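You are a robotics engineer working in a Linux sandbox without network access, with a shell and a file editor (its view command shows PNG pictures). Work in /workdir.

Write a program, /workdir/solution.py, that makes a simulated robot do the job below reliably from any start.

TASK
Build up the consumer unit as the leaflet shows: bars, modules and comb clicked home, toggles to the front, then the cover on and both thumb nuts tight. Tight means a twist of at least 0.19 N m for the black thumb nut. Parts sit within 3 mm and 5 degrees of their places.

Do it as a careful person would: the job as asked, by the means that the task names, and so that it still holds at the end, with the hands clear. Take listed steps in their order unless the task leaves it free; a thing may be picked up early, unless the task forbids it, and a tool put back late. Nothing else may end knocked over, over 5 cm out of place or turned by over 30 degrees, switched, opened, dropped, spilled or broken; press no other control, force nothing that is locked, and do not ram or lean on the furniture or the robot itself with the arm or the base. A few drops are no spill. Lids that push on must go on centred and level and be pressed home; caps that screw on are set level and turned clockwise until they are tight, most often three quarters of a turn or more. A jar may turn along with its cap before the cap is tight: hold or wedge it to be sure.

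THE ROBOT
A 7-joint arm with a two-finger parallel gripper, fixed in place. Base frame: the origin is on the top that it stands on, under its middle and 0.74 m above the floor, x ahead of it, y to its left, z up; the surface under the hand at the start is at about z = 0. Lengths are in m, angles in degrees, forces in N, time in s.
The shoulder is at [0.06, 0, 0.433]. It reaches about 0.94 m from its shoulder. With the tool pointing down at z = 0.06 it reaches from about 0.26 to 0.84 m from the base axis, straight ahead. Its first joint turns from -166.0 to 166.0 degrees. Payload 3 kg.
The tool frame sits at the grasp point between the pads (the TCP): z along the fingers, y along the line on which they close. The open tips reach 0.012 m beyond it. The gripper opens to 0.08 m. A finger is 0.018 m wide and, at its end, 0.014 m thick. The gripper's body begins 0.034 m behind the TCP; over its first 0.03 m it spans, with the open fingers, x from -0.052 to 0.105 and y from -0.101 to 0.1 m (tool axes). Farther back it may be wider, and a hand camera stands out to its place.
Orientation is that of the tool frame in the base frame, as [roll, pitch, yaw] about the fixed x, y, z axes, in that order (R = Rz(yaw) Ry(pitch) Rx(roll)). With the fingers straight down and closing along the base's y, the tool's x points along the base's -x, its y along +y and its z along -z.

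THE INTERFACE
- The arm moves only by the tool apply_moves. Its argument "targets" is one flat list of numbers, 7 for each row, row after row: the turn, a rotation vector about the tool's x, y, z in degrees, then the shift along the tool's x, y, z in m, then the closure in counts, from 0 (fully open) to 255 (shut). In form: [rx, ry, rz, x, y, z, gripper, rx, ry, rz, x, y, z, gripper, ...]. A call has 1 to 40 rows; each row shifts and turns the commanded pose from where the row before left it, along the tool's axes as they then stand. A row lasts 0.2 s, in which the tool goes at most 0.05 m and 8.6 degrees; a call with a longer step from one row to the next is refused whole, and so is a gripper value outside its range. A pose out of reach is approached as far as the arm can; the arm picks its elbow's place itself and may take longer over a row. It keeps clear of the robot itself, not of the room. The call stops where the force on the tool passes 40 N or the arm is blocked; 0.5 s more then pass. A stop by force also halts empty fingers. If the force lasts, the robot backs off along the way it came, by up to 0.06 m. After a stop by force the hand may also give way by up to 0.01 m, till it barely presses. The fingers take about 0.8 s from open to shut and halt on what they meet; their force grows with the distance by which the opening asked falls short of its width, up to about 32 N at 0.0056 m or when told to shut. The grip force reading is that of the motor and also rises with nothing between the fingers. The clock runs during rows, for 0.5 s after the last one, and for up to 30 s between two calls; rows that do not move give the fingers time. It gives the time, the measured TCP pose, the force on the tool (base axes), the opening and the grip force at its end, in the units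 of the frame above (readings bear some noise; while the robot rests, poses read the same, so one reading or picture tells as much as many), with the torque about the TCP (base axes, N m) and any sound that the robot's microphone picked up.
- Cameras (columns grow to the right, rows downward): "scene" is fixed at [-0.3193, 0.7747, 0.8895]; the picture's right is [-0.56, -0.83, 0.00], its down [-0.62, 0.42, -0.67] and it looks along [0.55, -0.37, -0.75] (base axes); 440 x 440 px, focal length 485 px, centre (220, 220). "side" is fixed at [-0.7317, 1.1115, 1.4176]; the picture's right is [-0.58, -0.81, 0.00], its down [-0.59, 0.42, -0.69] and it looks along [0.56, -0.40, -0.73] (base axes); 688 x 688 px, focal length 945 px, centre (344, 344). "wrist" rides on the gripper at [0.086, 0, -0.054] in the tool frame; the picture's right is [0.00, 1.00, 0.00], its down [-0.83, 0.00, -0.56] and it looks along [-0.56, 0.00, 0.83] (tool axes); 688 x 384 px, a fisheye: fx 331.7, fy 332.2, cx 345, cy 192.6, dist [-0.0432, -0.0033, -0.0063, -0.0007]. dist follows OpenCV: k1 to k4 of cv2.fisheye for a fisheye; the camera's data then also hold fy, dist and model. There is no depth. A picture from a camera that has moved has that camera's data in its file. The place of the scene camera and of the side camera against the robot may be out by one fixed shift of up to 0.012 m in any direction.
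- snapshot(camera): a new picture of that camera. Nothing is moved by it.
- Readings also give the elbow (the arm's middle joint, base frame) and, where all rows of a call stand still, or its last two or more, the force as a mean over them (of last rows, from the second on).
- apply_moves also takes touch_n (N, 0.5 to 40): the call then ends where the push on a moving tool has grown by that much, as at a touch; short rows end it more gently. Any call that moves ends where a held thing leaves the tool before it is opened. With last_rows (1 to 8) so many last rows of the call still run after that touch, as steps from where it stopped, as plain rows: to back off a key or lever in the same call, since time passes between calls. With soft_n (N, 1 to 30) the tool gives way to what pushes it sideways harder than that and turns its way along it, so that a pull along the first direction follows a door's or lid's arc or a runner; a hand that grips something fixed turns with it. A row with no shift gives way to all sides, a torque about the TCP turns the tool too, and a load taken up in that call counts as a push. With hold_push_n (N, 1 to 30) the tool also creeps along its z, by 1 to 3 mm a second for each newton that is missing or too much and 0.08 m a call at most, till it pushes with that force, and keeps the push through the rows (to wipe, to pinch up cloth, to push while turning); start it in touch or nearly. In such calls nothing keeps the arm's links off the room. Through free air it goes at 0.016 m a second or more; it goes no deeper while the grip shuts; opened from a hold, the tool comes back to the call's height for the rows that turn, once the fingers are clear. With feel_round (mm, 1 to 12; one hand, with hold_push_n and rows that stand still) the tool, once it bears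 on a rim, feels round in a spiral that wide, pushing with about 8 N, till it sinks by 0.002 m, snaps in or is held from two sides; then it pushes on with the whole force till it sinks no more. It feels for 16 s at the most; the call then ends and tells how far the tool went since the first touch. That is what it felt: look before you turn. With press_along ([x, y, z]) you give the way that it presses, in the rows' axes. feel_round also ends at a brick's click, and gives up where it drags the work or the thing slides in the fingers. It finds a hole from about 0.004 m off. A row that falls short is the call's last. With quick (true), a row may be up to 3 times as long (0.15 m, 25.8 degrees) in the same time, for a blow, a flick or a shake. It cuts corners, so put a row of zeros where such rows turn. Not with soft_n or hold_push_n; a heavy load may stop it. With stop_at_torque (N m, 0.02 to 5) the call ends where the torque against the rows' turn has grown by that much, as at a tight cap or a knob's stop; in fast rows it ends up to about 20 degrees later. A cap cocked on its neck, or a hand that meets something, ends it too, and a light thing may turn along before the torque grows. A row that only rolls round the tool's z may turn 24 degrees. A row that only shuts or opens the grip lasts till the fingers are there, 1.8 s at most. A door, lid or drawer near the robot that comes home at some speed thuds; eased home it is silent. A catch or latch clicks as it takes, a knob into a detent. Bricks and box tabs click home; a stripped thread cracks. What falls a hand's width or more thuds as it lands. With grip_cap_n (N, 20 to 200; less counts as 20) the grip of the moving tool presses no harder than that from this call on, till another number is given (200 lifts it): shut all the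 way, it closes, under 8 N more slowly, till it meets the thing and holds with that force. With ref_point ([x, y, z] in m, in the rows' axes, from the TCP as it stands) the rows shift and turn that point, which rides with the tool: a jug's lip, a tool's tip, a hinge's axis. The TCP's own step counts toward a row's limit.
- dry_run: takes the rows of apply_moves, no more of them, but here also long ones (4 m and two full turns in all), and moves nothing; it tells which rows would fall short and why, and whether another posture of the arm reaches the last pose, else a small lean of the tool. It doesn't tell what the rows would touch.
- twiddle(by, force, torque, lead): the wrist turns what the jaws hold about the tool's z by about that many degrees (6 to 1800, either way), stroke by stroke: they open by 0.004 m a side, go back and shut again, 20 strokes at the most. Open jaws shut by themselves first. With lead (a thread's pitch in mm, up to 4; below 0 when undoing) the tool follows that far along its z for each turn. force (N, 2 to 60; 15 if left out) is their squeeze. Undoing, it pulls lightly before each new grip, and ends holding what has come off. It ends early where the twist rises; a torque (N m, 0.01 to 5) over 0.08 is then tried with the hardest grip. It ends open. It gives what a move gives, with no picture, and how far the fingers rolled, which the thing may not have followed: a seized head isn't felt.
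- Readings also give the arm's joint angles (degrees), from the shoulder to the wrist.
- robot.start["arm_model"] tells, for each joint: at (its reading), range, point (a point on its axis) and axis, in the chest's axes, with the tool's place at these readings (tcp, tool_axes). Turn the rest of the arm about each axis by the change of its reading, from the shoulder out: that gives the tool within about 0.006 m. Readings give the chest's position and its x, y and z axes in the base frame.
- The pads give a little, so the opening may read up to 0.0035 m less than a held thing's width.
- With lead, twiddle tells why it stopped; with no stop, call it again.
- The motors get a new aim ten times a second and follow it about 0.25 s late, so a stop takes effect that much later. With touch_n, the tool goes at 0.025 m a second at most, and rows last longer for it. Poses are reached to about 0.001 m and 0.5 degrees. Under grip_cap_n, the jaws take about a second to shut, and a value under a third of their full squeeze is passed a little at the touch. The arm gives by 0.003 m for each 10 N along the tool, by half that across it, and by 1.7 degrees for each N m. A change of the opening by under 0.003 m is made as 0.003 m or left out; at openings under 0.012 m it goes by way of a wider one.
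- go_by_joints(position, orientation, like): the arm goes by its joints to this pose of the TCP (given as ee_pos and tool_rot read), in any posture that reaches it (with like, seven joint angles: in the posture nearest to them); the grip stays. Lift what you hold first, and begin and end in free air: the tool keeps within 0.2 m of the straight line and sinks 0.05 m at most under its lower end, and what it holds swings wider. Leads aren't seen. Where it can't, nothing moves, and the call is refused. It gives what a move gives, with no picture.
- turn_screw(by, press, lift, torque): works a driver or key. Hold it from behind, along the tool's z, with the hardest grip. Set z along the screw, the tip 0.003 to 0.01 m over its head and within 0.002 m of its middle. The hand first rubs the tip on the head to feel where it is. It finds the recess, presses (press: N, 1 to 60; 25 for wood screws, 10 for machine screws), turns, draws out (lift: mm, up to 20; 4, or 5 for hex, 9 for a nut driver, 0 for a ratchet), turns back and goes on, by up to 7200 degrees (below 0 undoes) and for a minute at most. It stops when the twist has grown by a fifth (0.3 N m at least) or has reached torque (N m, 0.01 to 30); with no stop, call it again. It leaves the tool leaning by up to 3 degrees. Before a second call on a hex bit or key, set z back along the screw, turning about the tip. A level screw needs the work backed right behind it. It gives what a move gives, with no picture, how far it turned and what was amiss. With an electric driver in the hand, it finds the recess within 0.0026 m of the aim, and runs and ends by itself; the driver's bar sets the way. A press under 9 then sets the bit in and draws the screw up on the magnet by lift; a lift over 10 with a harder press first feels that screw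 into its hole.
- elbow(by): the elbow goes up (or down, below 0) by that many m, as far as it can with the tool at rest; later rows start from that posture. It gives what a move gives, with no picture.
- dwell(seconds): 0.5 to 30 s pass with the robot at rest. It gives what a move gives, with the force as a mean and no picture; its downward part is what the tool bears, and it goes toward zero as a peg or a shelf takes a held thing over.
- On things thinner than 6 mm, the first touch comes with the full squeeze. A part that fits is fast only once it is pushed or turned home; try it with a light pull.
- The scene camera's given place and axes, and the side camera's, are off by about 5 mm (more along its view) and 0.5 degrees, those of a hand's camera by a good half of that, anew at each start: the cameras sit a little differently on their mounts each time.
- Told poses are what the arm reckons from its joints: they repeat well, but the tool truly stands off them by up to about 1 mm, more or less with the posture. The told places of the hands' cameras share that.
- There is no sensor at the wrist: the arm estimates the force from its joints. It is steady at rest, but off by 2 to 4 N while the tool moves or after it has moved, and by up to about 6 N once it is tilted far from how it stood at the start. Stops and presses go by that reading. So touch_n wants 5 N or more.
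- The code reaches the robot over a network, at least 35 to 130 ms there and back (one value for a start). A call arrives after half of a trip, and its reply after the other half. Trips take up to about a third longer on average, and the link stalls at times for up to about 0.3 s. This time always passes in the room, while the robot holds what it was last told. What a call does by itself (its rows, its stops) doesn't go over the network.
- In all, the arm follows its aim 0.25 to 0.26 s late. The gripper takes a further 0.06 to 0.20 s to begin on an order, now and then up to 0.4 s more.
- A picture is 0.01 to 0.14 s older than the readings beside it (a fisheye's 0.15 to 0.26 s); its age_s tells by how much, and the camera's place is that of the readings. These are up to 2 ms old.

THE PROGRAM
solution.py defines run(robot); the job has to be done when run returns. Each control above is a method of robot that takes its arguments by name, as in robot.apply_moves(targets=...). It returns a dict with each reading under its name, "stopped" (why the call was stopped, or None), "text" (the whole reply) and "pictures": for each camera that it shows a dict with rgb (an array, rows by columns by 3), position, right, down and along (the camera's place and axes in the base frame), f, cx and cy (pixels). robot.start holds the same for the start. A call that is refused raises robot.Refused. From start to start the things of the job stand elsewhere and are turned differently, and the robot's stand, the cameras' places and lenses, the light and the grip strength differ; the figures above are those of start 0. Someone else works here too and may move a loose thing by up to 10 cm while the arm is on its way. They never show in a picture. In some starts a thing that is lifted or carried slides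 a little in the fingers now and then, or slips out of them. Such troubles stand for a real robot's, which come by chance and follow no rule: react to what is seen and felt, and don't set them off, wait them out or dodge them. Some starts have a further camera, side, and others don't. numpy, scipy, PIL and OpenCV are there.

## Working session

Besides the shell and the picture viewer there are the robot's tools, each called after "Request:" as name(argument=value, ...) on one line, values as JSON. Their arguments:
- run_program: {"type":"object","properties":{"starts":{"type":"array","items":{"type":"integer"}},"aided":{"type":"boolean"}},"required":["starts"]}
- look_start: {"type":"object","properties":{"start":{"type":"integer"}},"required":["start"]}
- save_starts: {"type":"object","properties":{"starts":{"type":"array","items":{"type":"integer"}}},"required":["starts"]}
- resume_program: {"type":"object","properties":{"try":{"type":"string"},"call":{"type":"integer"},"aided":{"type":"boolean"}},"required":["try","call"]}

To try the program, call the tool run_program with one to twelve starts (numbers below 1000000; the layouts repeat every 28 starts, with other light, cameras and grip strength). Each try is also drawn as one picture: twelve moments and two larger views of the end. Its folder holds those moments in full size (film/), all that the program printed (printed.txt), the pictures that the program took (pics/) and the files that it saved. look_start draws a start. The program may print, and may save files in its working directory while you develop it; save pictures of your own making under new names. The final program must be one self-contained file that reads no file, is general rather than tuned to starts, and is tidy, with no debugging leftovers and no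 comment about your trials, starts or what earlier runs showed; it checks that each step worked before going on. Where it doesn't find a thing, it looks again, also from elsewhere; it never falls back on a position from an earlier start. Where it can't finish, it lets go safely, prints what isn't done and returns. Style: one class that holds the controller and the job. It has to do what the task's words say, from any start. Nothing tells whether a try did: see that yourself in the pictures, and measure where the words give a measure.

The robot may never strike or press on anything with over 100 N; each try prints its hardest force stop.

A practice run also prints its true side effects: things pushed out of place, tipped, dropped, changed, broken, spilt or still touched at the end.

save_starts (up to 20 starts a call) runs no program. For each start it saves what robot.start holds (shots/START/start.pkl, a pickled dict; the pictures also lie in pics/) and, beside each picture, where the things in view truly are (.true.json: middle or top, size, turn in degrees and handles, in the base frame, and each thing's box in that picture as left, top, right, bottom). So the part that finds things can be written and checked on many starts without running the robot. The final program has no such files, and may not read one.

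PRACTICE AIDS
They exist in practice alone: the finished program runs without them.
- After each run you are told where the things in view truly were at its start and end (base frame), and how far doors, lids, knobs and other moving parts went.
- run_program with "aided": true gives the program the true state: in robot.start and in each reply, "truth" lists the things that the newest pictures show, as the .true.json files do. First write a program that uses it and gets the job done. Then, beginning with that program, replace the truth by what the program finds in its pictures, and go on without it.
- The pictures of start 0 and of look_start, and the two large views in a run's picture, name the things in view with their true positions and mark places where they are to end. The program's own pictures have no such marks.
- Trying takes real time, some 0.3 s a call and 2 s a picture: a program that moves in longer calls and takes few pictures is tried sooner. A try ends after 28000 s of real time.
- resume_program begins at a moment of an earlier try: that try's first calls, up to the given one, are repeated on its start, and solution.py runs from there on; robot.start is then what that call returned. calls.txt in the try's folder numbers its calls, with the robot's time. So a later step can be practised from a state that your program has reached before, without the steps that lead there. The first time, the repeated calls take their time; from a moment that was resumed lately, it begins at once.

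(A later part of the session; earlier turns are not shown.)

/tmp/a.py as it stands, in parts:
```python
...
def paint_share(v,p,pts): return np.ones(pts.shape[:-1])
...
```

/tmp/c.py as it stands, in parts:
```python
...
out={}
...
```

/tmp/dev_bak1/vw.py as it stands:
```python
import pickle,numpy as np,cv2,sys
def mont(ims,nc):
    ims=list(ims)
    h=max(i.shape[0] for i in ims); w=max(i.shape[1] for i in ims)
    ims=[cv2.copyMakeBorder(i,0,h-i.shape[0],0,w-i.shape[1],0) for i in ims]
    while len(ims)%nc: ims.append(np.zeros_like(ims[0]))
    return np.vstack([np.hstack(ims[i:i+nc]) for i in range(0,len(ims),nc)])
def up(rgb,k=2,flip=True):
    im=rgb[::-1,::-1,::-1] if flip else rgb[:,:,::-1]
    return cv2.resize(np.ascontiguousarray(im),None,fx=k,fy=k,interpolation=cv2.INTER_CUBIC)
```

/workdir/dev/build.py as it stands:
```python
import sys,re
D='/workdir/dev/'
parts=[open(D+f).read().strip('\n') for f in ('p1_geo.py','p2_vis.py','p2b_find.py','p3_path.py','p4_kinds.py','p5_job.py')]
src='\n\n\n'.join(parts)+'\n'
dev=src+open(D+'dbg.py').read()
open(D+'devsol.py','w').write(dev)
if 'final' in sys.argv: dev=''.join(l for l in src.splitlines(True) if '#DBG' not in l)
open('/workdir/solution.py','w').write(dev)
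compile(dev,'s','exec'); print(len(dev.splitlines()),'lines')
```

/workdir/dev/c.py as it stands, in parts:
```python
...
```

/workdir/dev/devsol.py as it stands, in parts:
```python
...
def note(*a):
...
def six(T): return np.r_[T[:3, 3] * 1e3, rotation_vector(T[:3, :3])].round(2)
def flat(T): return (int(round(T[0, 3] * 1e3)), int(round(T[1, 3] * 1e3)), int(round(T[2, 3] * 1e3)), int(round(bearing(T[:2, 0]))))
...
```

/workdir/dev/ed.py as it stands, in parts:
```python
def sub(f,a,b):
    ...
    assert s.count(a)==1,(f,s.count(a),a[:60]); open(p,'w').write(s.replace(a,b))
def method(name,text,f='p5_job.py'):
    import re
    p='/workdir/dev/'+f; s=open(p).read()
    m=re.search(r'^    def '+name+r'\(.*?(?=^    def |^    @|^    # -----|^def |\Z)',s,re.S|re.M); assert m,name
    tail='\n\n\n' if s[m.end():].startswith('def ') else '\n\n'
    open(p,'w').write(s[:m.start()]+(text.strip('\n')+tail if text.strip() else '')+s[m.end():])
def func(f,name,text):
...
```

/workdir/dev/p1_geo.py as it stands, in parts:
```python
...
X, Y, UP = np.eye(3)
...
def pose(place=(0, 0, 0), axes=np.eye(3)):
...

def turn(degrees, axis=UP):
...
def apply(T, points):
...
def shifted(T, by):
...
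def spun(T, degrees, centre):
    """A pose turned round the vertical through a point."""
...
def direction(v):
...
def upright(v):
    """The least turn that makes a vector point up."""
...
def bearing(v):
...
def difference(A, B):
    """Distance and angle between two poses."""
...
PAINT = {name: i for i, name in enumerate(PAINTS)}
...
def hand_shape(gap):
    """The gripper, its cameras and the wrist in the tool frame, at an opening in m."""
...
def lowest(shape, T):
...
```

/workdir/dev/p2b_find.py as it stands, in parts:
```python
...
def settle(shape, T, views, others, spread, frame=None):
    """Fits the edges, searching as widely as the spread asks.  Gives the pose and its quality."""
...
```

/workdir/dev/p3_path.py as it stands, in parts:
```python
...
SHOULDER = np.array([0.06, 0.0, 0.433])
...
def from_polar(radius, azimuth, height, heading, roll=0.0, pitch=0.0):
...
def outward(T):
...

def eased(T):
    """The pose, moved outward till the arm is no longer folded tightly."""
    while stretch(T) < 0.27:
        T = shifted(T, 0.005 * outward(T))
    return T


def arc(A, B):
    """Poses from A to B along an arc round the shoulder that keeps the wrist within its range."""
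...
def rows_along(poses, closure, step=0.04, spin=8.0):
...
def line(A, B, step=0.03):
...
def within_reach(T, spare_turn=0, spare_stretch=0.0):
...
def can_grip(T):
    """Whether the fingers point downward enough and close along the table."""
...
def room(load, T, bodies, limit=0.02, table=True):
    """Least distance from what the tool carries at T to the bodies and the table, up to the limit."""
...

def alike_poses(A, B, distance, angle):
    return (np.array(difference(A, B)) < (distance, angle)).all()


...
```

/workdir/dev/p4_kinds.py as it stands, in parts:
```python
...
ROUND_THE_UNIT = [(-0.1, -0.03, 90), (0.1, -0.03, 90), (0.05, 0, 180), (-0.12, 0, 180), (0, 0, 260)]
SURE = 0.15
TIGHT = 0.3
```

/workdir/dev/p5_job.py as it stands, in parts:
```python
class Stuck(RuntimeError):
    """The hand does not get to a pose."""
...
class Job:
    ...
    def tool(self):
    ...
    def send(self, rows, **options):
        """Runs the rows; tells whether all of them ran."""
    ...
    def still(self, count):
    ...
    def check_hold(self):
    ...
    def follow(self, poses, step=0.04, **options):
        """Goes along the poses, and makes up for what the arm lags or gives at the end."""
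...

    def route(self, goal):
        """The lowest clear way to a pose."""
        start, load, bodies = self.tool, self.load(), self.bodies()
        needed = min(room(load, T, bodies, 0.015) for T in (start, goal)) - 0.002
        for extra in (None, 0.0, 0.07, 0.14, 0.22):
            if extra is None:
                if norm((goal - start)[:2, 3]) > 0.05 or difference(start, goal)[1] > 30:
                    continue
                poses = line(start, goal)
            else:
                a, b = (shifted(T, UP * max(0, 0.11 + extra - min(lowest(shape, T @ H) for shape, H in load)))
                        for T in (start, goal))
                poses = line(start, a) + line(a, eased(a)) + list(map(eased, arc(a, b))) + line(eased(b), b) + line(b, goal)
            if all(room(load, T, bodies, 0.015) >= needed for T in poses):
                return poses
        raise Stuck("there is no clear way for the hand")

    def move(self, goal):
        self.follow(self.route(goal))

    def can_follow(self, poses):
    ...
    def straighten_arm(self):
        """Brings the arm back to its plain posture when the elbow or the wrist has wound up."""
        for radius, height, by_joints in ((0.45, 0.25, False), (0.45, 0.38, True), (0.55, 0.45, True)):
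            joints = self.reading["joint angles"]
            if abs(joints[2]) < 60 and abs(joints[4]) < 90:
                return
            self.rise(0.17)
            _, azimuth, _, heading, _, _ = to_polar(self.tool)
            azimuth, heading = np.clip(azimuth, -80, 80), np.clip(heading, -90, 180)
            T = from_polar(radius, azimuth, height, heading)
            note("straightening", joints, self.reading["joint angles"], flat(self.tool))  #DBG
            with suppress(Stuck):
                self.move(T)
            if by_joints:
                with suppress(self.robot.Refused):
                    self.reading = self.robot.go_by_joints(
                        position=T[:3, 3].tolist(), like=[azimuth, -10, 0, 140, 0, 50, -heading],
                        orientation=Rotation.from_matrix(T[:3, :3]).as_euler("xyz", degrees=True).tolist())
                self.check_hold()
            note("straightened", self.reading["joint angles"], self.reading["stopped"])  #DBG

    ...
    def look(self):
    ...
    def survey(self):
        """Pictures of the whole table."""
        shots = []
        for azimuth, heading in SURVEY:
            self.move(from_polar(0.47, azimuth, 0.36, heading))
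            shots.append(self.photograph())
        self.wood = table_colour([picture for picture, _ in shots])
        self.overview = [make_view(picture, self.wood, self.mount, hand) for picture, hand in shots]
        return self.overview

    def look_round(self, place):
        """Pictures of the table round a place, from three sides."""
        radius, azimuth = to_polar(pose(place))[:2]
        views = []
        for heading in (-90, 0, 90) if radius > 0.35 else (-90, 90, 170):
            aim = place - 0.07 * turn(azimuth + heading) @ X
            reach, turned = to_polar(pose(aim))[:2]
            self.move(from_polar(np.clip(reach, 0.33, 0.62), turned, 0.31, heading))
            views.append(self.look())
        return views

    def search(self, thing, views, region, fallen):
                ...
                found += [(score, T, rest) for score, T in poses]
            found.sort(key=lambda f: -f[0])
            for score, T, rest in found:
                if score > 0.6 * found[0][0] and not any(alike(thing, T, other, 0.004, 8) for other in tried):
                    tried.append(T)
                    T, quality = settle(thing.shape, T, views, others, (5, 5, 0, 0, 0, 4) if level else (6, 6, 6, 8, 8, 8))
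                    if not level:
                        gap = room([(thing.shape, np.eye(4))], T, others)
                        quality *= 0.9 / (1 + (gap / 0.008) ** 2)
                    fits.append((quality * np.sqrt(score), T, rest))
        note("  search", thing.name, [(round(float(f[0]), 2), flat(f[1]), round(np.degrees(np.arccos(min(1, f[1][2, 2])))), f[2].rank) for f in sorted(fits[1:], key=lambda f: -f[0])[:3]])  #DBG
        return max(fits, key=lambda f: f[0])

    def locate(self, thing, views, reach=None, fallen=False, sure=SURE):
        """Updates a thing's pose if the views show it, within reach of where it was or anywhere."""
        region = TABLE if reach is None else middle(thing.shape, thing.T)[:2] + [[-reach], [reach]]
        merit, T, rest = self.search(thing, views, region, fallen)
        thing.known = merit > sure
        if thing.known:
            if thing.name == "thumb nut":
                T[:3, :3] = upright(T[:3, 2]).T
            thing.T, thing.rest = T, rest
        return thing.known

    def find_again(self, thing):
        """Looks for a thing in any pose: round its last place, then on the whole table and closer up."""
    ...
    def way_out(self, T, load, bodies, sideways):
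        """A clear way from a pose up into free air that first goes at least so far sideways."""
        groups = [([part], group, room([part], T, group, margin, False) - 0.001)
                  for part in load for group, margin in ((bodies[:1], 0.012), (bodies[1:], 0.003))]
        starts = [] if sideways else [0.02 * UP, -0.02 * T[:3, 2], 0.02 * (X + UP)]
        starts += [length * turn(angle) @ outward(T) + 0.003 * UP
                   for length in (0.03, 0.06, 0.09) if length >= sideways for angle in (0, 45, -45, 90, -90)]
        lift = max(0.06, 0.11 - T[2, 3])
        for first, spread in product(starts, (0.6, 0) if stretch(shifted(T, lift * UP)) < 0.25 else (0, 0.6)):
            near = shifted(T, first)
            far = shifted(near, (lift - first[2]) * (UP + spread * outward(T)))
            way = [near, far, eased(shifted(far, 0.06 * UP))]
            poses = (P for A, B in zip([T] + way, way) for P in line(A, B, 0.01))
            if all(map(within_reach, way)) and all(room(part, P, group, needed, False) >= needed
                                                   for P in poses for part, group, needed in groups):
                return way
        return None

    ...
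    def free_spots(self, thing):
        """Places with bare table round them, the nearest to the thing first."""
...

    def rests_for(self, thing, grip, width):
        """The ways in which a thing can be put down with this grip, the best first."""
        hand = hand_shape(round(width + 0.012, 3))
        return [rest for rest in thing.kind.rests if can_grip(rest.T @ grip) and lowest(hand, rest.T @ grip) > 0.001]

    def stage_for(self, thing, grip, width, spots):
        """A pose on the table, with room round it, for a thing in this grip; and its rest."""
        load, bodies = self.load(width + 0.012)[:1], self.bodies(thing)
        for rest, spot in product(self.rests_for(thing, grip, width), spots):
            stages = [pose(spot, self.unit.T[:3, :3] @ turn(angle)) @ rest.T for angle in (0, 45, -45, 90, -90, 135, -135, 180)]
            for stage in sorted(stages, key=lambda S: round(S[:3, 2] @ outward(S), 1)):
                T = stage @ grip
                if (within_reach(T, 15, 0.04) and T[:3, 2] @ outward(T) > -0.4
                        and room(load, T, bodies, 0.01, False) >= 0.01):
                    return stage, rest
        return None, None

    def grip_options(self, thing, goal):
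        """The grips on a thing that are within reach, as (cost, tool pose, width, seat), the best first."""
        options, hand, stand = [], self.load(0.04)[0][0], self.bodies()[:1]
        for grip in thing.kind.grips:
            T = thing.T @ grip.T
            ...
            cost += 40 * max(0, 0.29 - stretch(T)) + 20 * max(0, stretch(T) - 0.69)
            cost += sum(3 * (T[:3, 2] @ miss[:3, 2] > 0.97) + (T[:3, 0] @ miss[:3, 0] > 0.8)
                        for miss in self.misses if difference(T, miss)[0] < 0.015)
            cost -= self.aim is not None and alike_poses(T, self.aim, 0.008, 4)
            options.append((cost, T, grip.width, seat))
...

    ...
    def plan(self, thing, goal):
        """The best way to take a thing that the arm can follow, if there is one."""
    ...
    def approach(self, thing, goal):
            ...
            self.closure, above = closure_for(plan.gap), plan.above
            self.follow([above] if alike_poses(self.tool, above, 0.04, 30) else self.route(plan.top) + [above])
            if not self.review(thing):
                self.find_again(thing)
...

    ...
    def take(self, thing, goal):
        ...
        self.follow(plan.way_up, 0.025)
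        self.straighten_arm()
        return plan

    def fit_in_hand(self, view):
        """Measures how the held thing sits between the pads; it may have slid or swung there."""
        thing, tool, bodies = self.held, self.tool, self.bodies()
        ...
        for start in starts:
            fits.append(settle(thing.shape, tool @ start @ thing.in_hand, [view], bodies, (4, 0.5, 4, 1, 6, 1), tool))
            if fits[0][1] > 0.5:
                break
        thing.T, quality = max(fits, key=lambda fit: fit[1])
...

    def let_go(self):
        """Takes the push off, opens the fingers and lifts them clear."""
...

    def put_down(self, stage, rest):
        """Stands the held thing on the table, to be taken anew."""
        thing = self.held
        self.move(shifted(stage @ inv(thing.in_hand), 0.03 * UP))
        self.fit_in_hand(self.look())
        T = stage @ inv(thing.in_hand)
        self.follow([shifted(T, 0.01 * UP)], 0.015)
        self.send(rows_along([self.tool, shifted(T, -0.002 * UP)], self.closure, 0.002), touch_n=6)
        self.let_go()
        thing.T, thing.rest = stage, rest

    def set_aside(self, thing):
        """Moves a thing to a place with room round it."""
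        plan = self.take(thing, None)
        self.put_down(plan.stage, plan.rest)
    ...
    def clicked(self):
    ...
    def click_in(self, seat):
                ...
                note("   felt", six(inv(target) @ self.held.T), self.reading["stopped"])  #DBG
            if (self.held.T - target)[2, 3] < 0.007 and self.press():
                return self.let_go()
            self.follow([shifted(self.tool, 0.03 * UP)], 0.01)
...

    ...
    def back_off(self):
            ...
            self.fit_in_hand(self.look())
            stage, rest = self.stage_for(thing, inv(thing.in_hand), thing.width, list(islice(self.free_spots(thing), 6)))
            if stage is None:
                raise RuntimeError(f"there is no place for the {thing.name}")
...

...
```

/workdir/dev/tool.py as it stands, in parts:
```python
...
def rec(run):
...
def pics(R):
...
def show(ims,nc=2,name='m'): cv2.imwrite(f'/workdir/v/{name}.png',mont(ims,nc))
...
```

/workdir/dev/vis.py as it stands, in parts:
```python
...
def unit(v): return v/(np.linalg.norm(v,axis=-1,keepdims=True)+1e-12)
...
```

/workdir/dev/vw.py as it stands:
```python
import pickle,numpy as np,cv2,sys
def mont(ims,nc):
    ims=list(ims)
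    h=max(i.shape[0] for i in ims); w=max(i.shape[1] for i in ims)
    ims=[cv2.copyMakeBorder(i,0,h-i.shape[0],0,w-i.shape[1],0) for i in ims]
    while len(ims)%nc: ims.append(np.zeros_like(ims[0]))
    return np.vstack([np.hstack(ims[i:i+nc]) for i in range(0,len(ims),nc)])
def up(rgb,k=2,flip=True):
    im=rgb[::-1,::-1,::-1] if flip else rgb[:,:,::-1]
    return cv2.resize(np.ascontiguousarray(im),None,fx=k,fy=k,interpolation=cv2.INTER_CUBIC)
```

```bash
cd /workdir; grep -v '\[pic' runs/025_start29/notes.txt | sed -n '/^== (.comb/,/^== (.cover/p' | cut -c1-200 | grep -v "in hand\|error\|unit \[" ; echo; grep -v '\[pic' runs/025_start38/notes.txt | sed -n '/^== (.cover/,$p' | cut -c1-200 | head -75
```

```text
== ('comb', (20, -54, 30.5)) 0 525.5 [-15.0, 13.7, -3.2, 162.2, -0.6, 4.3, -66.9]
   call 278 cpu 95
  plan comb 2.45 [  0.22   5.01   0.04 -63.69   0.    -0.  ] 0.046 seat [ 0.  0. 20.] [ 0.  0. 20.]
  search comb [(0.48, (276, 19, 0, -149), 0, 0), (0.43, (276, 19, 0, 31), 0, 0), (0.29, (251, 3, 0, -148), 0, 0)]
   dry: would fall short: row 3 (row 3: joint 4, 6 at its end (1 is at the shoulder); short by 0.003 m and 0.0 degrees; another posture of the arm reaches the last pose)
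   dry: would fall short: row 3 (row 3: joint 6 at its end (1 is at the shoulder); short by 0.003 m and 0.0 degrees; another posture of the arm reaches the last pose)
   dry: would fall short: row 11 (row 11: joint 4, 6 at its end (1 is at the shoulder); short by 0.003 m and 0.0 degrees; another posture of the arm reaches the last pose)
  plan comb 3.36 [  0.22   4.99   0.04 116.46   0.    -0.  ] 0.046 seat [ 22.98 -19.29   3.  ] [29.89  2.61  3.  ]
  search comb [(0.58, (276, 19, 0, -148), 0, 0), (0.49, (276, 19, 0, 31), 0, 0), (0.47, (276, 19, 0, 31), 0, 0)]
  plan comb 2.36 [  0.22   5.1    0.04 116.44   0.    -0.  ] 0.046 seat [ 0.  0. 20.] [ 0.  0. 20.]
  search comb [(0.6, (276, 19, 0, -148), 0, 0), (0.6, (276, 19, 0, -148), 0, 0), (0.47, (276, 19, 0, 32), 0, 0)]
   dry: would fall short: row 2, 3, 4, 5 (row 2: the arm would meet the robot's body; short by 0.038 m and 0.0 degrees; another posture of the arm reaches the last pose)
  plan comb 2.36 [  0.22   5.1    0.04 116.41   0.     0.  ] 0.046 seat [ 23.01 -19.24   3.  ] [29.88  2.67  3.  ]
  search comb [(0.59, (276, 19, 0, -148), 0, 0), (0.49, (277, 19, 0, 31), 0, 0), (0.27, (252, 3, 0, 32), 0, 0)]
  plan comb 2.36 [  0.22   5.     0.04 116.53   0.     0.  ] 0.046 seat [ 0.  0. 20.] [ 0.  0. 20.]
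  search comb [(0.61, (276, 19, 0, -148), 0, 0), (0.47, (276, 19, 0, 31), 0, 0)]
   dry: would fall short: row 2, 3, 4, 5 (row 2: the arm would meet the robot's body; short by 0.043 m and 0.0 degrees; another posture of the arm reaches the last pose)
   dry: would fall short: row 2, 3, 4 (row 2: the arm would meet the robot's body; short by 0.01 m and 0.0 degrees; another posture of the arm reaches the last pose)
   dry: would fall short: row 13 (row 13: the arm would meet the robot's body; short by 0.058 m and 0.0 degrees; another posture of the arm reaches the last pose)
  plan comb 2.46 [  0.22   5.04   0.04 -63.53   0.     0.  ] 0.046 seat [ 23.   -19.27   3.  ] [29.88  2.64  3.  ]
  search comb [(0.6, (277, 19, 0, -149), 0, 0), (0.44, (259, 8, 0, -149), 0, 0), (0.44, (277, 19, 0, 31), 0, 0)]
  plan comb 1.45 [  0.22   4.98   0.04 -63.54   0.     0.  ] 0.046 seat [ 0.  0. 20.] [ 0.  0. 20.]
  search comb [(0.47, (277, 19, 0, -149), 0, 0), (0.41, (276, 18, 0, 31), 0, 0), (0.33, (294, 29, 0, -149), 0, 0)]
SETBACK the comb does not stay in sight
== ('comb', (20, -54, 30.5)) 1 565.0 [-16.0, 21.4, 31.6, 173.6, 43.5, -16.6, 30.0]
   call 307 cpu 102
   stopped: ['row 10 (row 10: joint 5, 6 at its end (1 is at the shoulder); short by 0.007 m and 0.0 degrees)'] [-1.6, -0.8, 1.7]
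straightening [-19.1, 18.5, 28.4, 131.2, 163.4, -32.9, -99.5] [-19.1, 18.5, 28.4, 131.2, 163.4, -32.8, -99.5] (420, 28, 224, 122)
   stopped: ['row 3 (row 3: joint 5, 6 at its end (1 is at the shoulder); short by 0.032 m and 1.0 degrees)'] [-0.8, 0.4, 1.4]
straightened [-19.1, 18.5, 28.4, 131.2, 163.4, -32.8, -99.5] None
straightening [-19.1, 18.5, 28.4, 131.2, 163.4, -32.8, -99.5] [-19.1, 18.5, 28.4, 131.2, 163.4, -32.8, -99.5] (420, 28, 224, 121)
   stopped: ['row 3 (row 3: joint 5, 6 at its end (1 is at the shoulder); short by 0.026 m and 0.0 degrees)'] [-0.7, 0.4, 0.8]
straightened [3.3, -13.0, 1.2, 141.1, 0.3, 52.1, 62.7] None
  search comb [(0.57, (276, 20, 0, -149), 0, 0), (0.5, (276, 20, -1, -149), 0, 3), (0.5, (276, 20, -1, -149), 0, 3)]
  plan comb 5.99 [  0.22   5.47   0.04  25.97 -13.13  26.97] 0.028 (331, 172, 0, -85) [ 0.  0. 20.] [ 0.  0. 20.]
  search comb [(0.56, (276, 19, 0, -149), 0, 0), (0.51, (276, 20, -1, -149), 1, 3), (0.5, (276, 20, -1, -149), 1, 3)]
  plan comb 4.99 [  0.22   5.41   0.04  26.02 -13.16  26.96] 0.028 (331, 172, 0, -85) [ 0.  0. 20.] [ 0.  0. 20.]
SETBACK the comb is no longer in the hand
== ('comb', (20, -54, 30.5)) 2 631.7 [36.1, 16.7, -21.9, 165.4, -6.0, 28.0, -12.1]
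   call 329 cpu 124
  search comb [(0.61, (275, 27, 6, -148), 90, 1), (0.58, (275, 27, 5, -148), 90, 3), (0.58, (275, 27, 4, -148), 89, 3)]
  plan comb 9.1 [ 0.26 13.93  0.02 17.91 -3.08  9.52] 0.038 (352, 188, 6, -40) [ 0.  0. 20.] [ 0.  0. 20.]
  search comb [(0.63, (275, 26, 6, -148), 90, 1), (0.6, (275, 26, 5, -148), 90, 3), (0.6, (275, 26, 5, -148), 90, 3)]
  plan comb 8.1 [ 0.26 13.85  0.02 17.83 -3.06  9.52] 0.038 (352, 188, 6, -40) [ 0.  0. 20.] [ 0.  0. 20.]
straightening [81.0, 7.6, -61.6, 163.7, 11.5, 22.6, -23.5] [80.1, 8.2, -60.6, 162.7, 12.5, 23.3, -24.3] (375, 79, 170, -149)
straightened [81.2, 6.4, -65.7, 146.6, 10.5, 31.5, -25.1] None
straightening [81.2, 6.4, -65.7, 146.6, 10.5, 31.5, -25.1] [81.2, 6.4, -65.7, 146.6, 10.5, 31.5, -25.1] (497, 109, 250, -148)
straightened [13.8, -13.0, 0.2, 141.3, 0.3, 51.7, -17.8] None
  plan comb 5.91 [  0.31  30.8    0.02  18.82   8.06 -23.66] 0.046 (344, 168, 0, 50) [ 0.  0. 20.] [ 0.  0. 20.]
  search comb [(0.58, (353, 189, 6, -41), 90, 1), (0.33, (338, 172, 6, 139), 90, 1), (0.33, (338, 172, 6, 139), 90, 1)]
  plan comb 4.91 [  0.31  30.87   0.02  18.45   7.91 -23.71] 0.046 (344, 168, 0, 50) [ 0.  0. 20.] [ 0.  0. 20.]
straightening [-44.8, 34.3, 55.0, 146.8, -124.9, 10.8, 75.1] [-44.8, 34.3, 54.9, 146.8, -124.9, 10.8, 75.1] (413, 211, 171, -131)
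straightened [-53.3, 20.1, 80.3, 145.1, -34.1, 36.7, 5.6] None
straightening [-53.3, 20.1, 80.3, 145.1, -34.1, 36.7, 5.6] [-53.3, 20.1, 80.3, 145.1, -34.1, 36.6, 5.6] (447, 230, 250, -131)
REFUSED go_by_joints it found no way there; nothing moved
straightened [-81.9, 30.7, 115.9, 139.6, -32.7, 59.3, 6.3] None
straightening [-81.9, 30.7, 115.9, 139.6, -32.7, 59.3, 6.3] [-81.9, 30.7, 115.9, 139.6, -32.7, 59.2, 6.3] (446, 230, 380, -131)
straightened [-21.5, -0.7, 52.0, 116.2, 0.7, 64.1, -19.3] None
  plan comb -0.2 [  0.33  30.52   0.04 109.1    0.    -0.  ] 0.046 seat [ 0.  0. 20.] [ 0.  0. 20.]
  search comb [(0.66, (344, 167, 0, 50), 0, 0), (0.51, (344, 167, 0, -130), 0, 0)]
  plan comb -1.2 [  0.33  30.44   0.04 109.32   0.     0.  ] 0.046 seat [ 0.  0. 20.] [ 0.  0. 20.]
straightening [-73.2, -19.2, 116.7, 158.9, 54.5, 20.7, -147.8] [-73.2, -19.2, 116.7, 158.9, 54.6, 20.7, -147.8] (367, 180, 170, -40)
straightened [-64.6, -22.7, 98.9, 144.7, 38.4, 38.1, -136.8] None
straightening [-64.6, -22.7, 98.9, 144.7, 38.4, 38.1, -136.8] [-64.6, -22.7, 98.9, 144.7, 38.4, 38.1, -136.8] (448, 228, 250, -40)
straightened [29.9, -13.0, 0.5, 141.2, 0.2, 51.8, -109.5] None
   heard thud
SETBACK the comb is no longer in the hand
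== ('comb', (20, -54, 30.5)) 3 776.8 [22.5, -11.9, 0.6, 148.6, 0.3, 43.3, -76.9]
   call 393 cpu 144
  search comb [(0.46, (450, 174, 0, 12), 0, 0), (0.4, (450, 174, -1, 12), 0, 3), (0.34, (470, 178, 0, 12), 0, 0)]
  plan comb -0.28 [ 0.43 24.01  0.04 78.29  0.   -0.  ] 0.046 seat [ 0.  0. 20.] [ 0.  0. 20.]
  search comb [(0.53, (450, 174, 0, 12), 0, 0), (0.48, (450, 174, 0, 12), 1, 3), (0.4, (450, 174, 0, -168), 0, 0)]
  plan comb -1.28 [ 0.43 24.03  0.04 78.47  0.   -0.  ] 0.046 seat [ 0.  0. 20.] [ 0.  0. 20.]
   lowered [0.06 0.42 0.71 0.02 0.03 0.06] [-0.4, 0.8, -0.1] None
   heard snap
   pressed {'hold_push_n': 24} (404, -16, 74, 140) [0.0, 2.1, 19.8] snap
   seated [ 0.14 -0.12 -0.42  0.43  0.01 -0.01] 0.58
== ('cover', (0, 0, 30.5)) 0 855.6 [25.7, 18.5, -15.8, 158.4, 53.8, 6.3, -2.8]

== ('cover', (0, 0, 30.5)) 0 578.1 [24.1, 18.9, -1.9, 158.8, 15.9, 2.2, -128.4]
   call 316 cpu 93
  plan thumb nut 7.04 [ 0.21 -7.12  0.02 52.12  7.89 -6.14] 0.041 (339, -173, 0, -45) [ 0.  0. 20.] [ 0.  0. 20.]
  plan thumb nut 6.47 [ 0.21 -6.89  0.02  6.89 -1.8  14.89] 0.033 (319, 207, 0, -135) [ 0.  0. 20.] [ 0.  0. 20.]
  plan thumb nut 6.47 [ 0.21 -6.89  0.02  6.89 -1.8  14.89] 0.033 (319, 207, 0, -135) [ 0.  0. 20.] [ 0.  0. 20.]
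  search thumb nut [(0.66, (265, -25, 0, 30), 0, 0)]
  plan thumb nut 5.48 [ 0.21 -6.99  0.02  6.99 -1.83 14.89] 0.033 (319, 207, 0, -135) [ 0.  0. 20.] [ 0.  0. 20.]
SETBACK the thumb nut is no longer in the hand
== ('cover', (0, 0, 30.5)) 1 599.8 [54.4, 5.0, -58.1, 163.3, 6.0, 29.2, -9.9]
   call 326 cpu 96
  search cover [(0.79, (263, -243, 0, 149), 0, 0), (0.72, (263, -243, 0, 149), 0, 3), (0.29, (316, -155, 0, -31), 0, 0)]
   dry: would fall short: row 9 (row 9: the arm would meet the robot's body; short by 0.016 m and 0.0 degrees; another posture of the arm reaches the last pose)
   dry: would fall short: row 9 (row 9: the arm would meet the robot's body; short by 0.016 m and 0.0 degrees; another posture of the arm reaches the last pose)
  plan thumb nut 6.71 [  0.13  14.27   0.02  15.73 -12.2   43.31] 0.041 (319, 207, 0, 180) [12.25  7.07 14.14] [12.25  7.07 14.14]
  plan thumb nut 6.71 [  0.13  14.27   0.02  15.73 -12.2   43.31] 0.041 (319, 207, 0, 180) [12.25  7.07 14.14] [12.25  7.07 14.14]
  search thumb nut [(0.62, (182, 31, 0, -39), 0, 0)]
  plan thumb nut 5.8 [  0.13  14.56   0.02  15.44 -11.98  43.38] 0.041 (319, 207, 0, 180) [12.25  7.07 14.14] [12.25  7.07 14.14]
straightening [113.3, -38.6, -106.3, 159.2, -45.4, 73.8, 28.8] [113.0, -38.5, -106.0, 159.3, -45.2, 73.9, 28.7] (242, 51, 170, -150)
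straightened [107.1, -41.9, -95.0, 142.3, -58.5, 51.2, 25.8] None
straightening [107.1, -41.9, -95.0, 142.3, -58.5, 51.2, 25.8] [107.1, -41.9, -95.0, 142.2, -58.5, 51.2, 25.8] (494, 121, 250, -150)
straightened [15.9, -13.1, -0.2, 141.4, -0.4, 51.6, -14.1] None
   stopped: ['row 3 (row 3: joint 5 at its end (1 is at the shoulder); short by 0.021 m and 0.0 degrees)'] [1.2, 2.2, -1.1]
SETBACK the hand stopped 95 mm and 0 degrees short
== ('cover', (0, 0, 30.5)) 2 672.5 [-35.0, 37.6, 57.0, 160.4, -163.7, 48.9, -42.2]
   call 353 cpu 109
straightening [-36.3, 32.2, 63.8, 155.0, -155.3, 40.1, -44.1] [-36.3, 32.3, 63.8, 155.1, -155.4, 40.2, -44.0] (384, 264, 169, 30)
straightened [-46.3, 23.1, 81.4, 144.8, -38.8, 38.2, -143.4] None
straightening [-46.3, 23.1, 81.4, 144.8, -38.8, 38.2, -143.4] [-46.3, 23.1, 81.4, 144.8, -38.8, 38.2, -143.4] (409, 284, 250, 30)
REFUSED go_by_joints it found no way there; nothing moved
straightened [-71.1, 32.7, 114.1, 139.0, -34.6, 61.0, -144.5] None
straightening [-71.1, 32.7, 114.1, 139.0, -34.6, 61.0, -144.5] [-71.1, 32.7, 114.0, 139.0, -34.6, 60.9, -144.5] (409, 284, 380, 30)
straightened [-16.4, -0.8, 55.2, 116.3, 0.9, 64.0, -171.2] None
   in hand [ 0.13 -0.43 -2.35  0.22 12.15 -0.02] 0.5 0.49
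SETBACK there is no place for the thumb nut
== ('cover', (0, 0, 30.5)) 3 688.1 [-16.4, -0.8, 55.2, 116.3, 0.9, 64.0, -171.2]
   call 363 cpu 110
   in hand [-0.67  0.    0.46  0.01 -0.37 -0.05] 0.49 0.49
SETBACK there is no place for the thumb nut
== ('cover', (0, 0, 30.5)) 4 689.6 [-16.4, -0.8, 55.2, 116.3, 0.9, 64.0, -171.2]
   call 365 cpu 111
   in hand [ 1.58 -0.15 -0.   -0.22 -9.5   0.2 ] 0.51 0.49
   in hand [  6.01   0.22   3.84  -0.11 -29.76  -0.14] 0.49 0.43
straightening [6.1, 42.9, 33.6, 133.2, -112.7, 23.6, -70.4] [-0.1, 19.1, 41.3, 145.1, -80.3, 15.0, -94.6] (354, 354, 192, 30)
straightened [-31.9, 15.6, 78.9, 145.8, -28.1, 34.3, -139.4] None
straightening [-31.9, 15.6, 78.9, 145.8, -28.1, 34.3, -139.4] [-31.8, 15.6, 78.9, 145.8, -28.1, 34.3, -139.4] (347, 346, 250, 30)
straightened [49.8, -13.1, 0.5, 141.3, -0.1, 51.8, -159.2] None
  search cover [(0.79, (263, -243, 0, 149), 0, 0), (0.71, (263, -243, 0, 149), 0, 3), (0.7, (263, -243, 0, -31), 0, 3)]
  plan cover -0.32 [  0.34 -59.04   0.06  27.84   0.     0.  ] 0.027 seat [ 0.  0. 20.] [ 15.43 -25.73   3.  ]
  search cover [(0.79, (263, -243, 0, 149), 0, 0), (0.71, (263, -243, 0, 149), 0, 3), (0.71, (263, -243, 0, -31), 0, 3)]
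  plan cover -1.32 [  0.34 -59.06   0.06  27.84   0.     0.  ] 0.027 seat [ 0.  0. 20.] [ 15.42 -25.73   3.  ]
   in hand [ 0.29 -0.12 -6.81 -0.04  0.14 -0.18] 0.78 
   unit [-0.11  0.41  0.   -0.   -0.   -0.11] 0.51
   in hand [-0.06  0.07  0.2   0.05 -0.03 -0.08] 0.78 
   error [ 0.27 -0.46  0.59 -0.38  0.02 -0.06] 0.65 unit [-0.05 -0.35  0.   -0.03  0.09 -0.01]
   in hand [ 0.03 -0.11 -0.05  0.    0.04  0.  ] 0.79 
   error [ 1.03 -0.05  0.18  0.21 -0.35  0.47] 1.7 unit [-0.08 -0.33 -0.02 -0.03  0.1  -0.03]
   in hand [-0.26 -0.28  0.15 -0.04 -0.06  0.09] 0.78 
   error [ 0.72 -0.02 -0.02 -0.26 -0.32 -0.06] 0.81 unit [ 0.07 -0.58  0.09 -0.01  0.12 -0.01]
   in hand [ 0.76  0.27 -0.05  0.01 -0.06  0.03] 0.79 
   error [-0.45 -0.43  0.16 -0.08  0.05 -0.04] 0.54 unit [-0.19 -0.46 -0.04 -0.01  0.09 -0.  ]
   in hand [-0.01  0.02 -0.02 -0.01 -0.01 -0.01] 0.78 
   error [-0.54 -0.51  0.02 -0.1   0.05 -0.03] 0.59 unit [-0.09 -0.34  0.08  0.01  0.09 -0.02]
   in hand [-0.25  0.19  0.09 -0.07  0.1  -0.08] 0.79 
   error [ 0.12  0.14 -0.01  0.2   0.01  0.01] 0.17 unit [-0.09 -0.25  0.04 -0.02  0.12 -0.04]
   lowered [-0.1   0.58  0.29  0.2   0.01  0.01] [0.5, 1.4, -3.3] None
   lowered [-0.39  1.    0.29  0.2   0.01  0.01] [-0.5, 1.3, -3.2] None
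   seated [ 0.25  1.03  0.91  0.02 -0.11  0.03] 0.84
== ('thumb nut', (-150, 0, 74.8)) 0 810.4 [27.9, 20.1, -17.0, 146.4, 22.5, 15.5, -54.6]
   call 414 cpu 140
  plan thumb nut -0.35 [ 0.46 50.3   0.01 39.59  0.   -0.  ] 0.041 seat [ 0.  0. 20.] [ 0.  0. 20.]
  search thumb nut [(0.6, (350, 351, 0, -173), 0, 0), (0.59, (350, 351, 0, -114), 0, 0)]
  plan thumb nut -1.35 [ 0.46 50.39  0.01 39.61  0.   -0.  ] 0.041 seat [ 0.  0. 20.] [ 0.  0. 20.]
   in hand [-0.31 -0.52  0.99 -0.2  -0.17 -0.04] 0.75 
   unit [-0.45 -0.62  0.    0.    0.   -0.32] 0.75
   in hand [-0.44  0.04  0.19 -0.27 -0.88 -0.  ] 0.73 
```

```bash
cd /workdir; cat > dev/tr.py <<'E'
import sys
exec(open('/workdir/dev/tool.py').read())
R=rec(sys.argv[1]+'/'); last=None
for i,(n,k,r) in enumerate(R['log']):
    if isinstance(r,dict) and r.get('truth'):
        now=[(t['centre'],t['yaw'],t['tilt']) for t in r['truth'] if sys.argv[2] in t['name']]
        if now and now!=last and i>=int(sys.argv[3]): print(i,n[:5],now)
        last=now or last
E
python3 dev/tr.py 025_start38 nut 316 | head -30; python3 dev/c.py 025_start38 320 327; grep -n "search thumb" runs/025_start38/notes.txt | sed -n 7,14p | cut -c1-170
```

```text
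325 apply [([0.181, 0.03, 0.008], -132.0, 0), ([0.191, -0.077, 0.018], -147.0, 103)]
320 pic 80
321 dry every row is in reach
322 apply 1  590.8 [311 -31 110] [ 7 -2 15] [0.6, 0.6, -0.6] 0.0333 [ 38  18 -30 166  40  17 -33]  
323 apply 11 {'touch_n': 12} 596.2 [266 -26  16] [ 7 -2 15] [1.1, 1.6, 1.8] 0.0333 [ -2  44  12 150 100  -6 -92]  
324 apply 1  597.2 [266 -26  16] [ 7 -2 15] [1.1, 1.6, 1.8] 0.0247 [ -2  44  12 150 100  -6 -92]  
325 apply 11  599.8 [360 -36 170] [ 7 -2 15] [1.1, 0.6, 0.2] 0.0 [ 54   5 -58 163   6  29 -10] stopped in row 10: the held thing left the tool; the commanded pose is now the measured on 
326 apply 1  601.0 [360 -36 170] [ 7 -2 15] [1.1, 0.5, 0.2] 0.012 [ 54   5 -58 163   6  29 -10]  
411:  search thumb nut [(0.35, (562, 205, 87, 23), 119, 3), (0.34, (555, 201, 84, -113), 91, 3), (0.34, (555, 198, 84, 93), 86, 3)]
418:  search thumb nut [(0.36, (559, 192, 91, -117), 133, 3), (0.36, (569, 190, 91, -114), 128, 3), (0.35, (561, 203, 92, -147), 135, 3)]
425:  search thumb nut [(0.42, (565, 193, 94, -59), 159, 3), (0.36, (567, 191, 93, -102), 140, 3), (0.36, (566, 189, 90, 16), 125, 3)]
432:  search thumb nut [(0.37, (566, 191, 94, 2), 144, 3), (0.36, (561, 203, 93, 9), 140, 3), (0.34, (560, 203, 92, -117), 131, 3)]
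439:  search thumb nut [(0.35, (558, 193, 91, -37), 129, 3), (0.34, (561, 205, 89, -170), 123, 3), (0.34, (555, 197, 89, -114), 118, 3)]
446:  search thumb nut [(0.35, (557, 195, 90, -108), 125, 3), (0.33, (563, 189, 89, 2), 123, 3), (0.33, (558, 206, 87, 41), 100, 3)]
```

```bash
cd /workdir; cat > /tmp/b.py <<'E'
exec(open('/workdir/dev/tool.py').read()); os.environ.pop('ECHO')
R=rec('025_start38/')
print([(i,len(r['truth']) if r.get('truth') is not None else None) for i,(n,k,r) in enumerate(R['log']) if n=='snapshot' and i>300][:40])
P=[p for p in pics(R) if p.call>325]
show([p.pic['rgb'][...,::-1] for p in P[:4]],2)
E
python3 /tmp/b.py; ls runs/025_start38/film | head -20
```

```text
[(305, 16), (307, 16), (309, 16), (315, 16), (320, 16), (329, 0), (331, 0), (333, 0), (339, 0), (362, 0), (364, 0), (366, 0), (368, 0), (381, 0), (383, 0), (385, 0), (389, 0), (396, 0), (398, 0), (400, 0), (402, 0), (404, 0), (406, 0), (408, 0), (413, 0), (416, 0), (423, 0), (425, 0), (427, 0), (442, 0), (445, 0), (447, 0), (449, 0), (453, 0), (455, 0), (457, 0), (461, 0), (463, 0), (465, 0), (469, 0)]
00_0s.png
01_31s.png
02_111s.png
03_144s.png
04_203s.png
05_253s.png
06_355s.png
07_444s.png
08_621s.png
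09_778s.png
10_1080s.png
11_1180s.png
```

View /workdir/runs/025_start38/film.png

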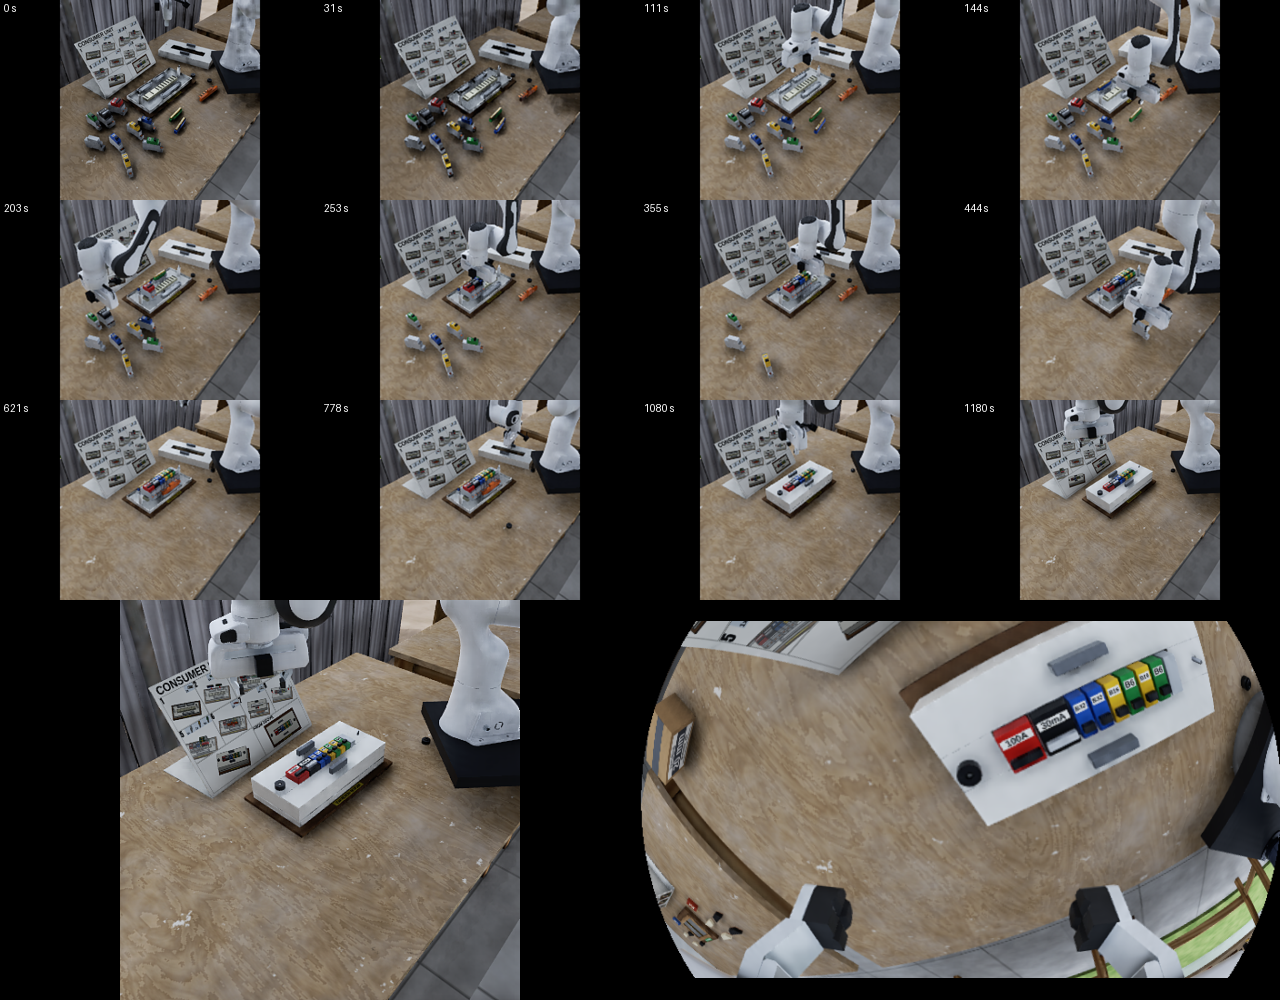

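```bash
cd /workdir; cat > /tmp/e.py <<'E'
exec(open('/workdir/dev/ed.py').read())
J='p5_job.py'; P='p3_path.py'
func(P,'stretch','''
def wrist_at(T):
    """The wrist's place from the shoulder at a tool pose."""
    flange = T[:3, 3] - 0.207 * T[:3, 2] - SHOULDER
    return flange - 0.088 * direction(flange - (flange @ T[:3, 2]) * T[:3, 2])


def stretch(T):
    return norm(wrist_at(T))


def wrist_bend(T):
    """The sines by which the hand is bent from the forearm with the elbow up: inward and sideways."""
    wrist, d = wrist_at(T), stretch(T)
    slope = np.arccos(wrist[2] / d) + np.arccos(min(1, (d * d + 0.0476) / (0.7856 * d)))
    return (T[:3, 2] @ turn(bearing(wrist)) @ turn(np.degrees(slope) + 12.1, Y))[:2]


def strained(T):
    """Whether a pose takes the elbow or the wrist to the end of its range."""
    inward, sideways = wrist_bend(T)
    return stretch(T) < 0.225 or inward < (0.1 if abs(sideways) > 0.1 else -0.45)
''')
func(P,'eased','''
def eased(T):
    """The pose, moved outward till the arm is no longer folded tightly nor its wrist straight."""
    while stretch(T) < 0.27 or stretch(T) < 0.4 and wrist_bend(T)[0] < 0.17:
        T = shifted(T, 0.005 * outward(T))
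    return T
''')
sub(P,'''def alike_poses(''','''def lifted(load, T, height):
    """The pose, raised till what the tool carries is that high over the table."""
    return shifted(T, UP * max(0, height - min(lowest(shape, T @ H) for shape, H in load)))


def alike_poses(''')
sub('p4_kinds.py','SURE = 0.15\n','LABEL = np.array(list(product(np.linspace(-0.05, 0.05, 21), (-0.095, -0.09, -0.086), [0.012])))\nTRAVEL_HEIGHT = 0.11\nSURE = 0.15\n')
method('route','''
    def route(self, goal):
        """The lowest clear way to a pose, as a list of legs."""
        start, load, bodies = self.tool, self.load(), self.bodies()
        needed = min(room(load, T, bodies, 0.015) for T in (start, goal)) - 0.002
        near = norm((goal - start)[:2, 3]) < 0.05 and difference(start, goal)[1] < 30
        for extra in [None] * int(near) + [0.0, 0.07, 0.14, 0.22]:
            if extra is None:
                legs = [line(start, goal)]
            else:
                a, b = (lifted(load, T, TRAVEL_HEIGHT + extra) for T in (start, goal))
                over = [eased(T) for T in arc(a, b)]
                legs = [list(leg) for leg in np.array_split(over, len(over) // 16 + 1)]
                legs[0] = line(start, a) + line(a, eased(a)) + legs[0]
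                if not alike_poses(over[-1], goal, 0.001, 1):
                    legs.append(line(over[-1], b) + line(b, goal))
            if all(room(load, T, bodies, 0.015) >= needed for leg in legs for T in leg):
                return legs
        raise Stuck("there is no clear way for the hand")
''')
method('move','''
    def raise_elbow(self):
        """Brings the elbow back on top; left alone it swings out sideways as the arm turns."""
        side = turn(bearing(wrist_at(self.tool))) @ Y
        if abs((self.reading["elbow"] - SHOULDER) @ side) > 0.035:
            self.reading = self.robot.elbow(by=0.3)
            self.check_hold()

    def move(self, goal):
        """Goes to a pose through free air."""
        self.raise_elbow()
        for leg in self.route(goal):
            self.follow(leg)
            self.raise_elbow()
''')
sub(J,'''            self.follow([above] if alike_poses(self.tool, above, 0.04, 30) else self.route(plan.top) + [above])
''','''            if not alike_poses(self.tool, above, 0.04, 30):
                self.move(plan.top)
            self.follow([above])
''')
sub(J,"way = [near, far, eased(shifted(far, 0.06 * UP))]","way = [near, far, eased(lifted(load, far, TRAVEL_HEIGHT))]")
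sub(J,'''            self.move(from_polar(0.47, azimuth, 0.36, heading))
''','''            self.straighten_arm()
            self.move(from_polar(0.47, azimuth, 0.36, heading))
''')
sub(J,'''            self.move(from_polar(np.clip(reach, 0.33, 0.62), turned, 0.31, heading))
''','''            self.straighten_arm()
            self.move(from_polar(np.clip(reach, 0.37, 0.62), np.clip(turned, -100, 100), 0.31, heading))
''')
sub(J,'''                self.move(T)
                close.append(self.look())
''','''                self.straighten_arm()
                with suppress(Stuck):
                    self.move(T)
                close.append(self.look())
''')
sub(J,'''                        quality *= 0.9 / (1 + (gap / 0.008) ** 2)
''','''                        quality *= 0.9 / (1 + (gap / (0.008 if gap > 0 else 0.003)) ** 2)
''')
sub(J,'''                T[:3, :3] = upright(T[:3, 2]).T
''','''                T[:3, :3] = upright(T[:3, 2]).T
            if thing is self.unit:
                T = max(T, spun(T, 180, T[:3, 3]),
                        key=lambda U: paint_share(views, PAINT["label"], apply(U, LABEL)).mean())
''')
method('rests_for','''
    def rests_for(self, thing, grip, width, clear=0.001):
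        """The ways in which a thing can be put down with the hand so clear of the table, the best first."""
        hand = hand_shape(round(width + 0.012, 3))
        return [rest for rest in thing.kind.rests if can_grip(rest.T @ grip) and lowest(hand, rest.T @ grip) > clear]

    def misgivings(self, T):
        """A cost for a tool pose that is like those at which a step has failed."""
        return sum(3 * (T[:3, 2] @ miss[:3, 2] > 0.97) + (T[:3, 0] @ miss[:3, 0] > 0.8)
                   for miss in self.misses if norm((T - miss)[:3, 3]) < 0.015)
''')
method('stage_for','''
    def stage_for(self, thing, grip, width, spots, clear=0.001):
        """A pose on the table, with room round it, for a thing in this grip; and its rest."""
        load, bodies = self.load(width + 0.012)[:1], self.bodies(thing)
        for rest, spot in product(self.rests_for(thing, grip, width, clear), spots):
            stages = [pose(spot, self.unit.T[:3, :3] @ turn(angle)) @ rest.T
                      for angle in (0, 45, -45, 90, -90, 135, -135, 180)]
            for stage in sorted(stages, key=lambda S: -round(S[:3, 2] @ outward(S), 1)):
                T = stage @ grip
                if (within_reach(T, 15, 0.04) and not strained(T) and abs(bearing(wrist_at(T))) < 80
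                        and not self.misgivings(T) and room(load, T, bodies, 0.01, False) >= 0.01):
                    return stage, rest
        return None, None
''')
sub(J,'''            cost += sum(3 * (T[:3, 2] @ miss[:3, 2] > 0.97) + (T[:3, 0] @ miss[:3, 0] > 0.8)
                        for miss in self.misses if difference(T, miss)[0] < 0.015)
''','''            cost += 8 * strained(T) + self.misgivings(T)
''')
method('put_down','''
    def put_down(self, stage, rest):
        """Stands the held thing on the table, to be taken anew."""
        thing = self.held
        self.aim = stage @ inv(thing.in_hand)
        self.move(shifted(self.aim, 0.03 * UP))
        self.fit_in_hand(self.look())
        T = stage @ inv(thing.in_hand)
        T = lifted(self.load(), T if alike_poses(T, self.aim, 0.02, 15) else self.aim, 0)
        self.follow([shifted(T, 0.01 * UP)], 0.015)
        self.send(rows_along([self.tool, shifted(T, -0.002 * UP)], self.closure, 0.002), touch_n=6)
        self.let_go()
        thing.T, thing.rest, self.aim = stage, rest, None
''')
sub(J,'''            stage, rest = self.stage_for(thing, inv(thing.in_hand), thing.width, list(islice(self.free_spots(thing), 6)))
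''','''            spots = list(islice(self.free_spots(thing), 12))
            stage, rest = self.stage_for(thing, inv(thing.in_hand), thing.width, spots, -0.008)
''')
sub(J,'''            fits.append(settle(thing.shape, tool @ start @ thing.in_hand, [view], bodies, (4, 0.5, 4, 1, 6, 1), tool))
            if fits[0][1] > 0.5:
''','''            T, quality = settle(thing.shape, tool @ start @ thing.in_hand, [view], bodies, (4, 0.5, 4, 1, 6, 1), tool)
            fits.append((T, quality - 0.05 * bool(fits)))
            if fits[0][1] > 0.5:
''')
method('lower','''
    def lower(self, target, force, beyond=0.003, step=0.002):
        """Lowers the held thing till it bears with this force; gives its height over the target."""
        end = shifted(self.tool, -((self.held.T - target)[2, 3] + beyond) * UP)
        self.send(rows_along([self.tool, end], self.closure, step), touch_n=force)
        note("   lowered", six(inv(target) @ self.held.T), self.reading["wrist_force"], self.reading.get("heard"))  #DBG
        return (self.held.T - target)[2, 3]
''')
method('press','''
    def press(self, target):
        """Presses on the held thing, harder and harder; tells whether it clicked."""
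        if not self.clicked():
            self.lower(target, 26, 0.008, 0.001)
        for feel in ({}, dict(feel_round=2)):
            if not self.clicked():
                self.send(self.still(8), hold_push_n=30, **feel)
                note("   pressed", feel, flat(self.tool), self.reading["wrist_force"], self.reading.get("heard"))  #DBG
        return self.clicked()
''')
sub(J,"< 0.007 and self.press():","< 0.007 and self.press(target):")
sub(J,"            self.press()\n","            self.press(self.unit.T @ seat)\n")
E
python3 /tmp/e.py && python3 dev/build.py && time python3 /tmp/a.py
```

```text
1619 lines
0 blank :st15 comb:st45 early nut:st5 thumb :st40
1 blank :st10 comb:st30 early nut:st35 early nut:st5 thumb :st5 thumb :st20
2 earth :st15 blank :st10 comb:st35 early nut:st45(5) thumb :NONE
3 green :st10 blank :st10 comb:st40 early nut:st15 thumb :st45(4)
4 comb:st40 thumb :st30 thumb :st40
5 neutra:st25 blank :st25 comb:st40 early nut:st25 thumb :st30
6 blank :st40 comb:st35 early nut:st10 thumb :st5
7 green :st10 comb:st45 early nut:st5 early nut:st5 thumb :st45
8 comb:st35 thumb :st25
9 earth :st10 blank :st10 comb:st30 thumb :st15
10 blank :st20 comb:st40 early nut:st45 early nut:st15 thumb :st55(-6) thumb :NONE
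11 comb:st45 early nut:st15 thumb :st10
12 comb:st35 early nut:st30 thumb :st25(-1)
13 comb:st40 early nut:st20 thumb :st5 thumb :st45
14 comb:st40 early nut:st30(3) thumb :st55(3)
15 yellow:st10 comb:st45 early nut:seat0(-0) thumb :st5 thumb :st50(5)
16 neutra:st20 blank :st20 comb:st40 thumb :st45
17 blank :st10 comb:st30 early nut:st35 thumb :st20
18 blank :st20 early nut:st40 thumb :st20
19 green :st10 blank :st15 comb:st35 early nut:st50(2) thumb :NONE
20 earth :st0 blank :st25 comb:st35 early nut:st10 early nut:st10 thumb :st25 thumb :st45
21 yellow:st10 comb:st45 early nut:st45 thumb :st45(3)
22 comb:st45 thumb :st20 thumb :st50
23 comb:st45 early nut:st5 thumb :st35
24 comb:st30 early nut:st30 early nut:st5 thumb :st30 thumb :st15(5)
25 blank :st10 comb:st40 early nut:st30 thumb :st30
26 blank :st10 comb:st40 early nut:st10 thumb :st5
27 blank :st10 comb:st40 early nut:st25 thumb :st55
real	1m28.496s
user	1m28.436s
sys	0m0.254s
```

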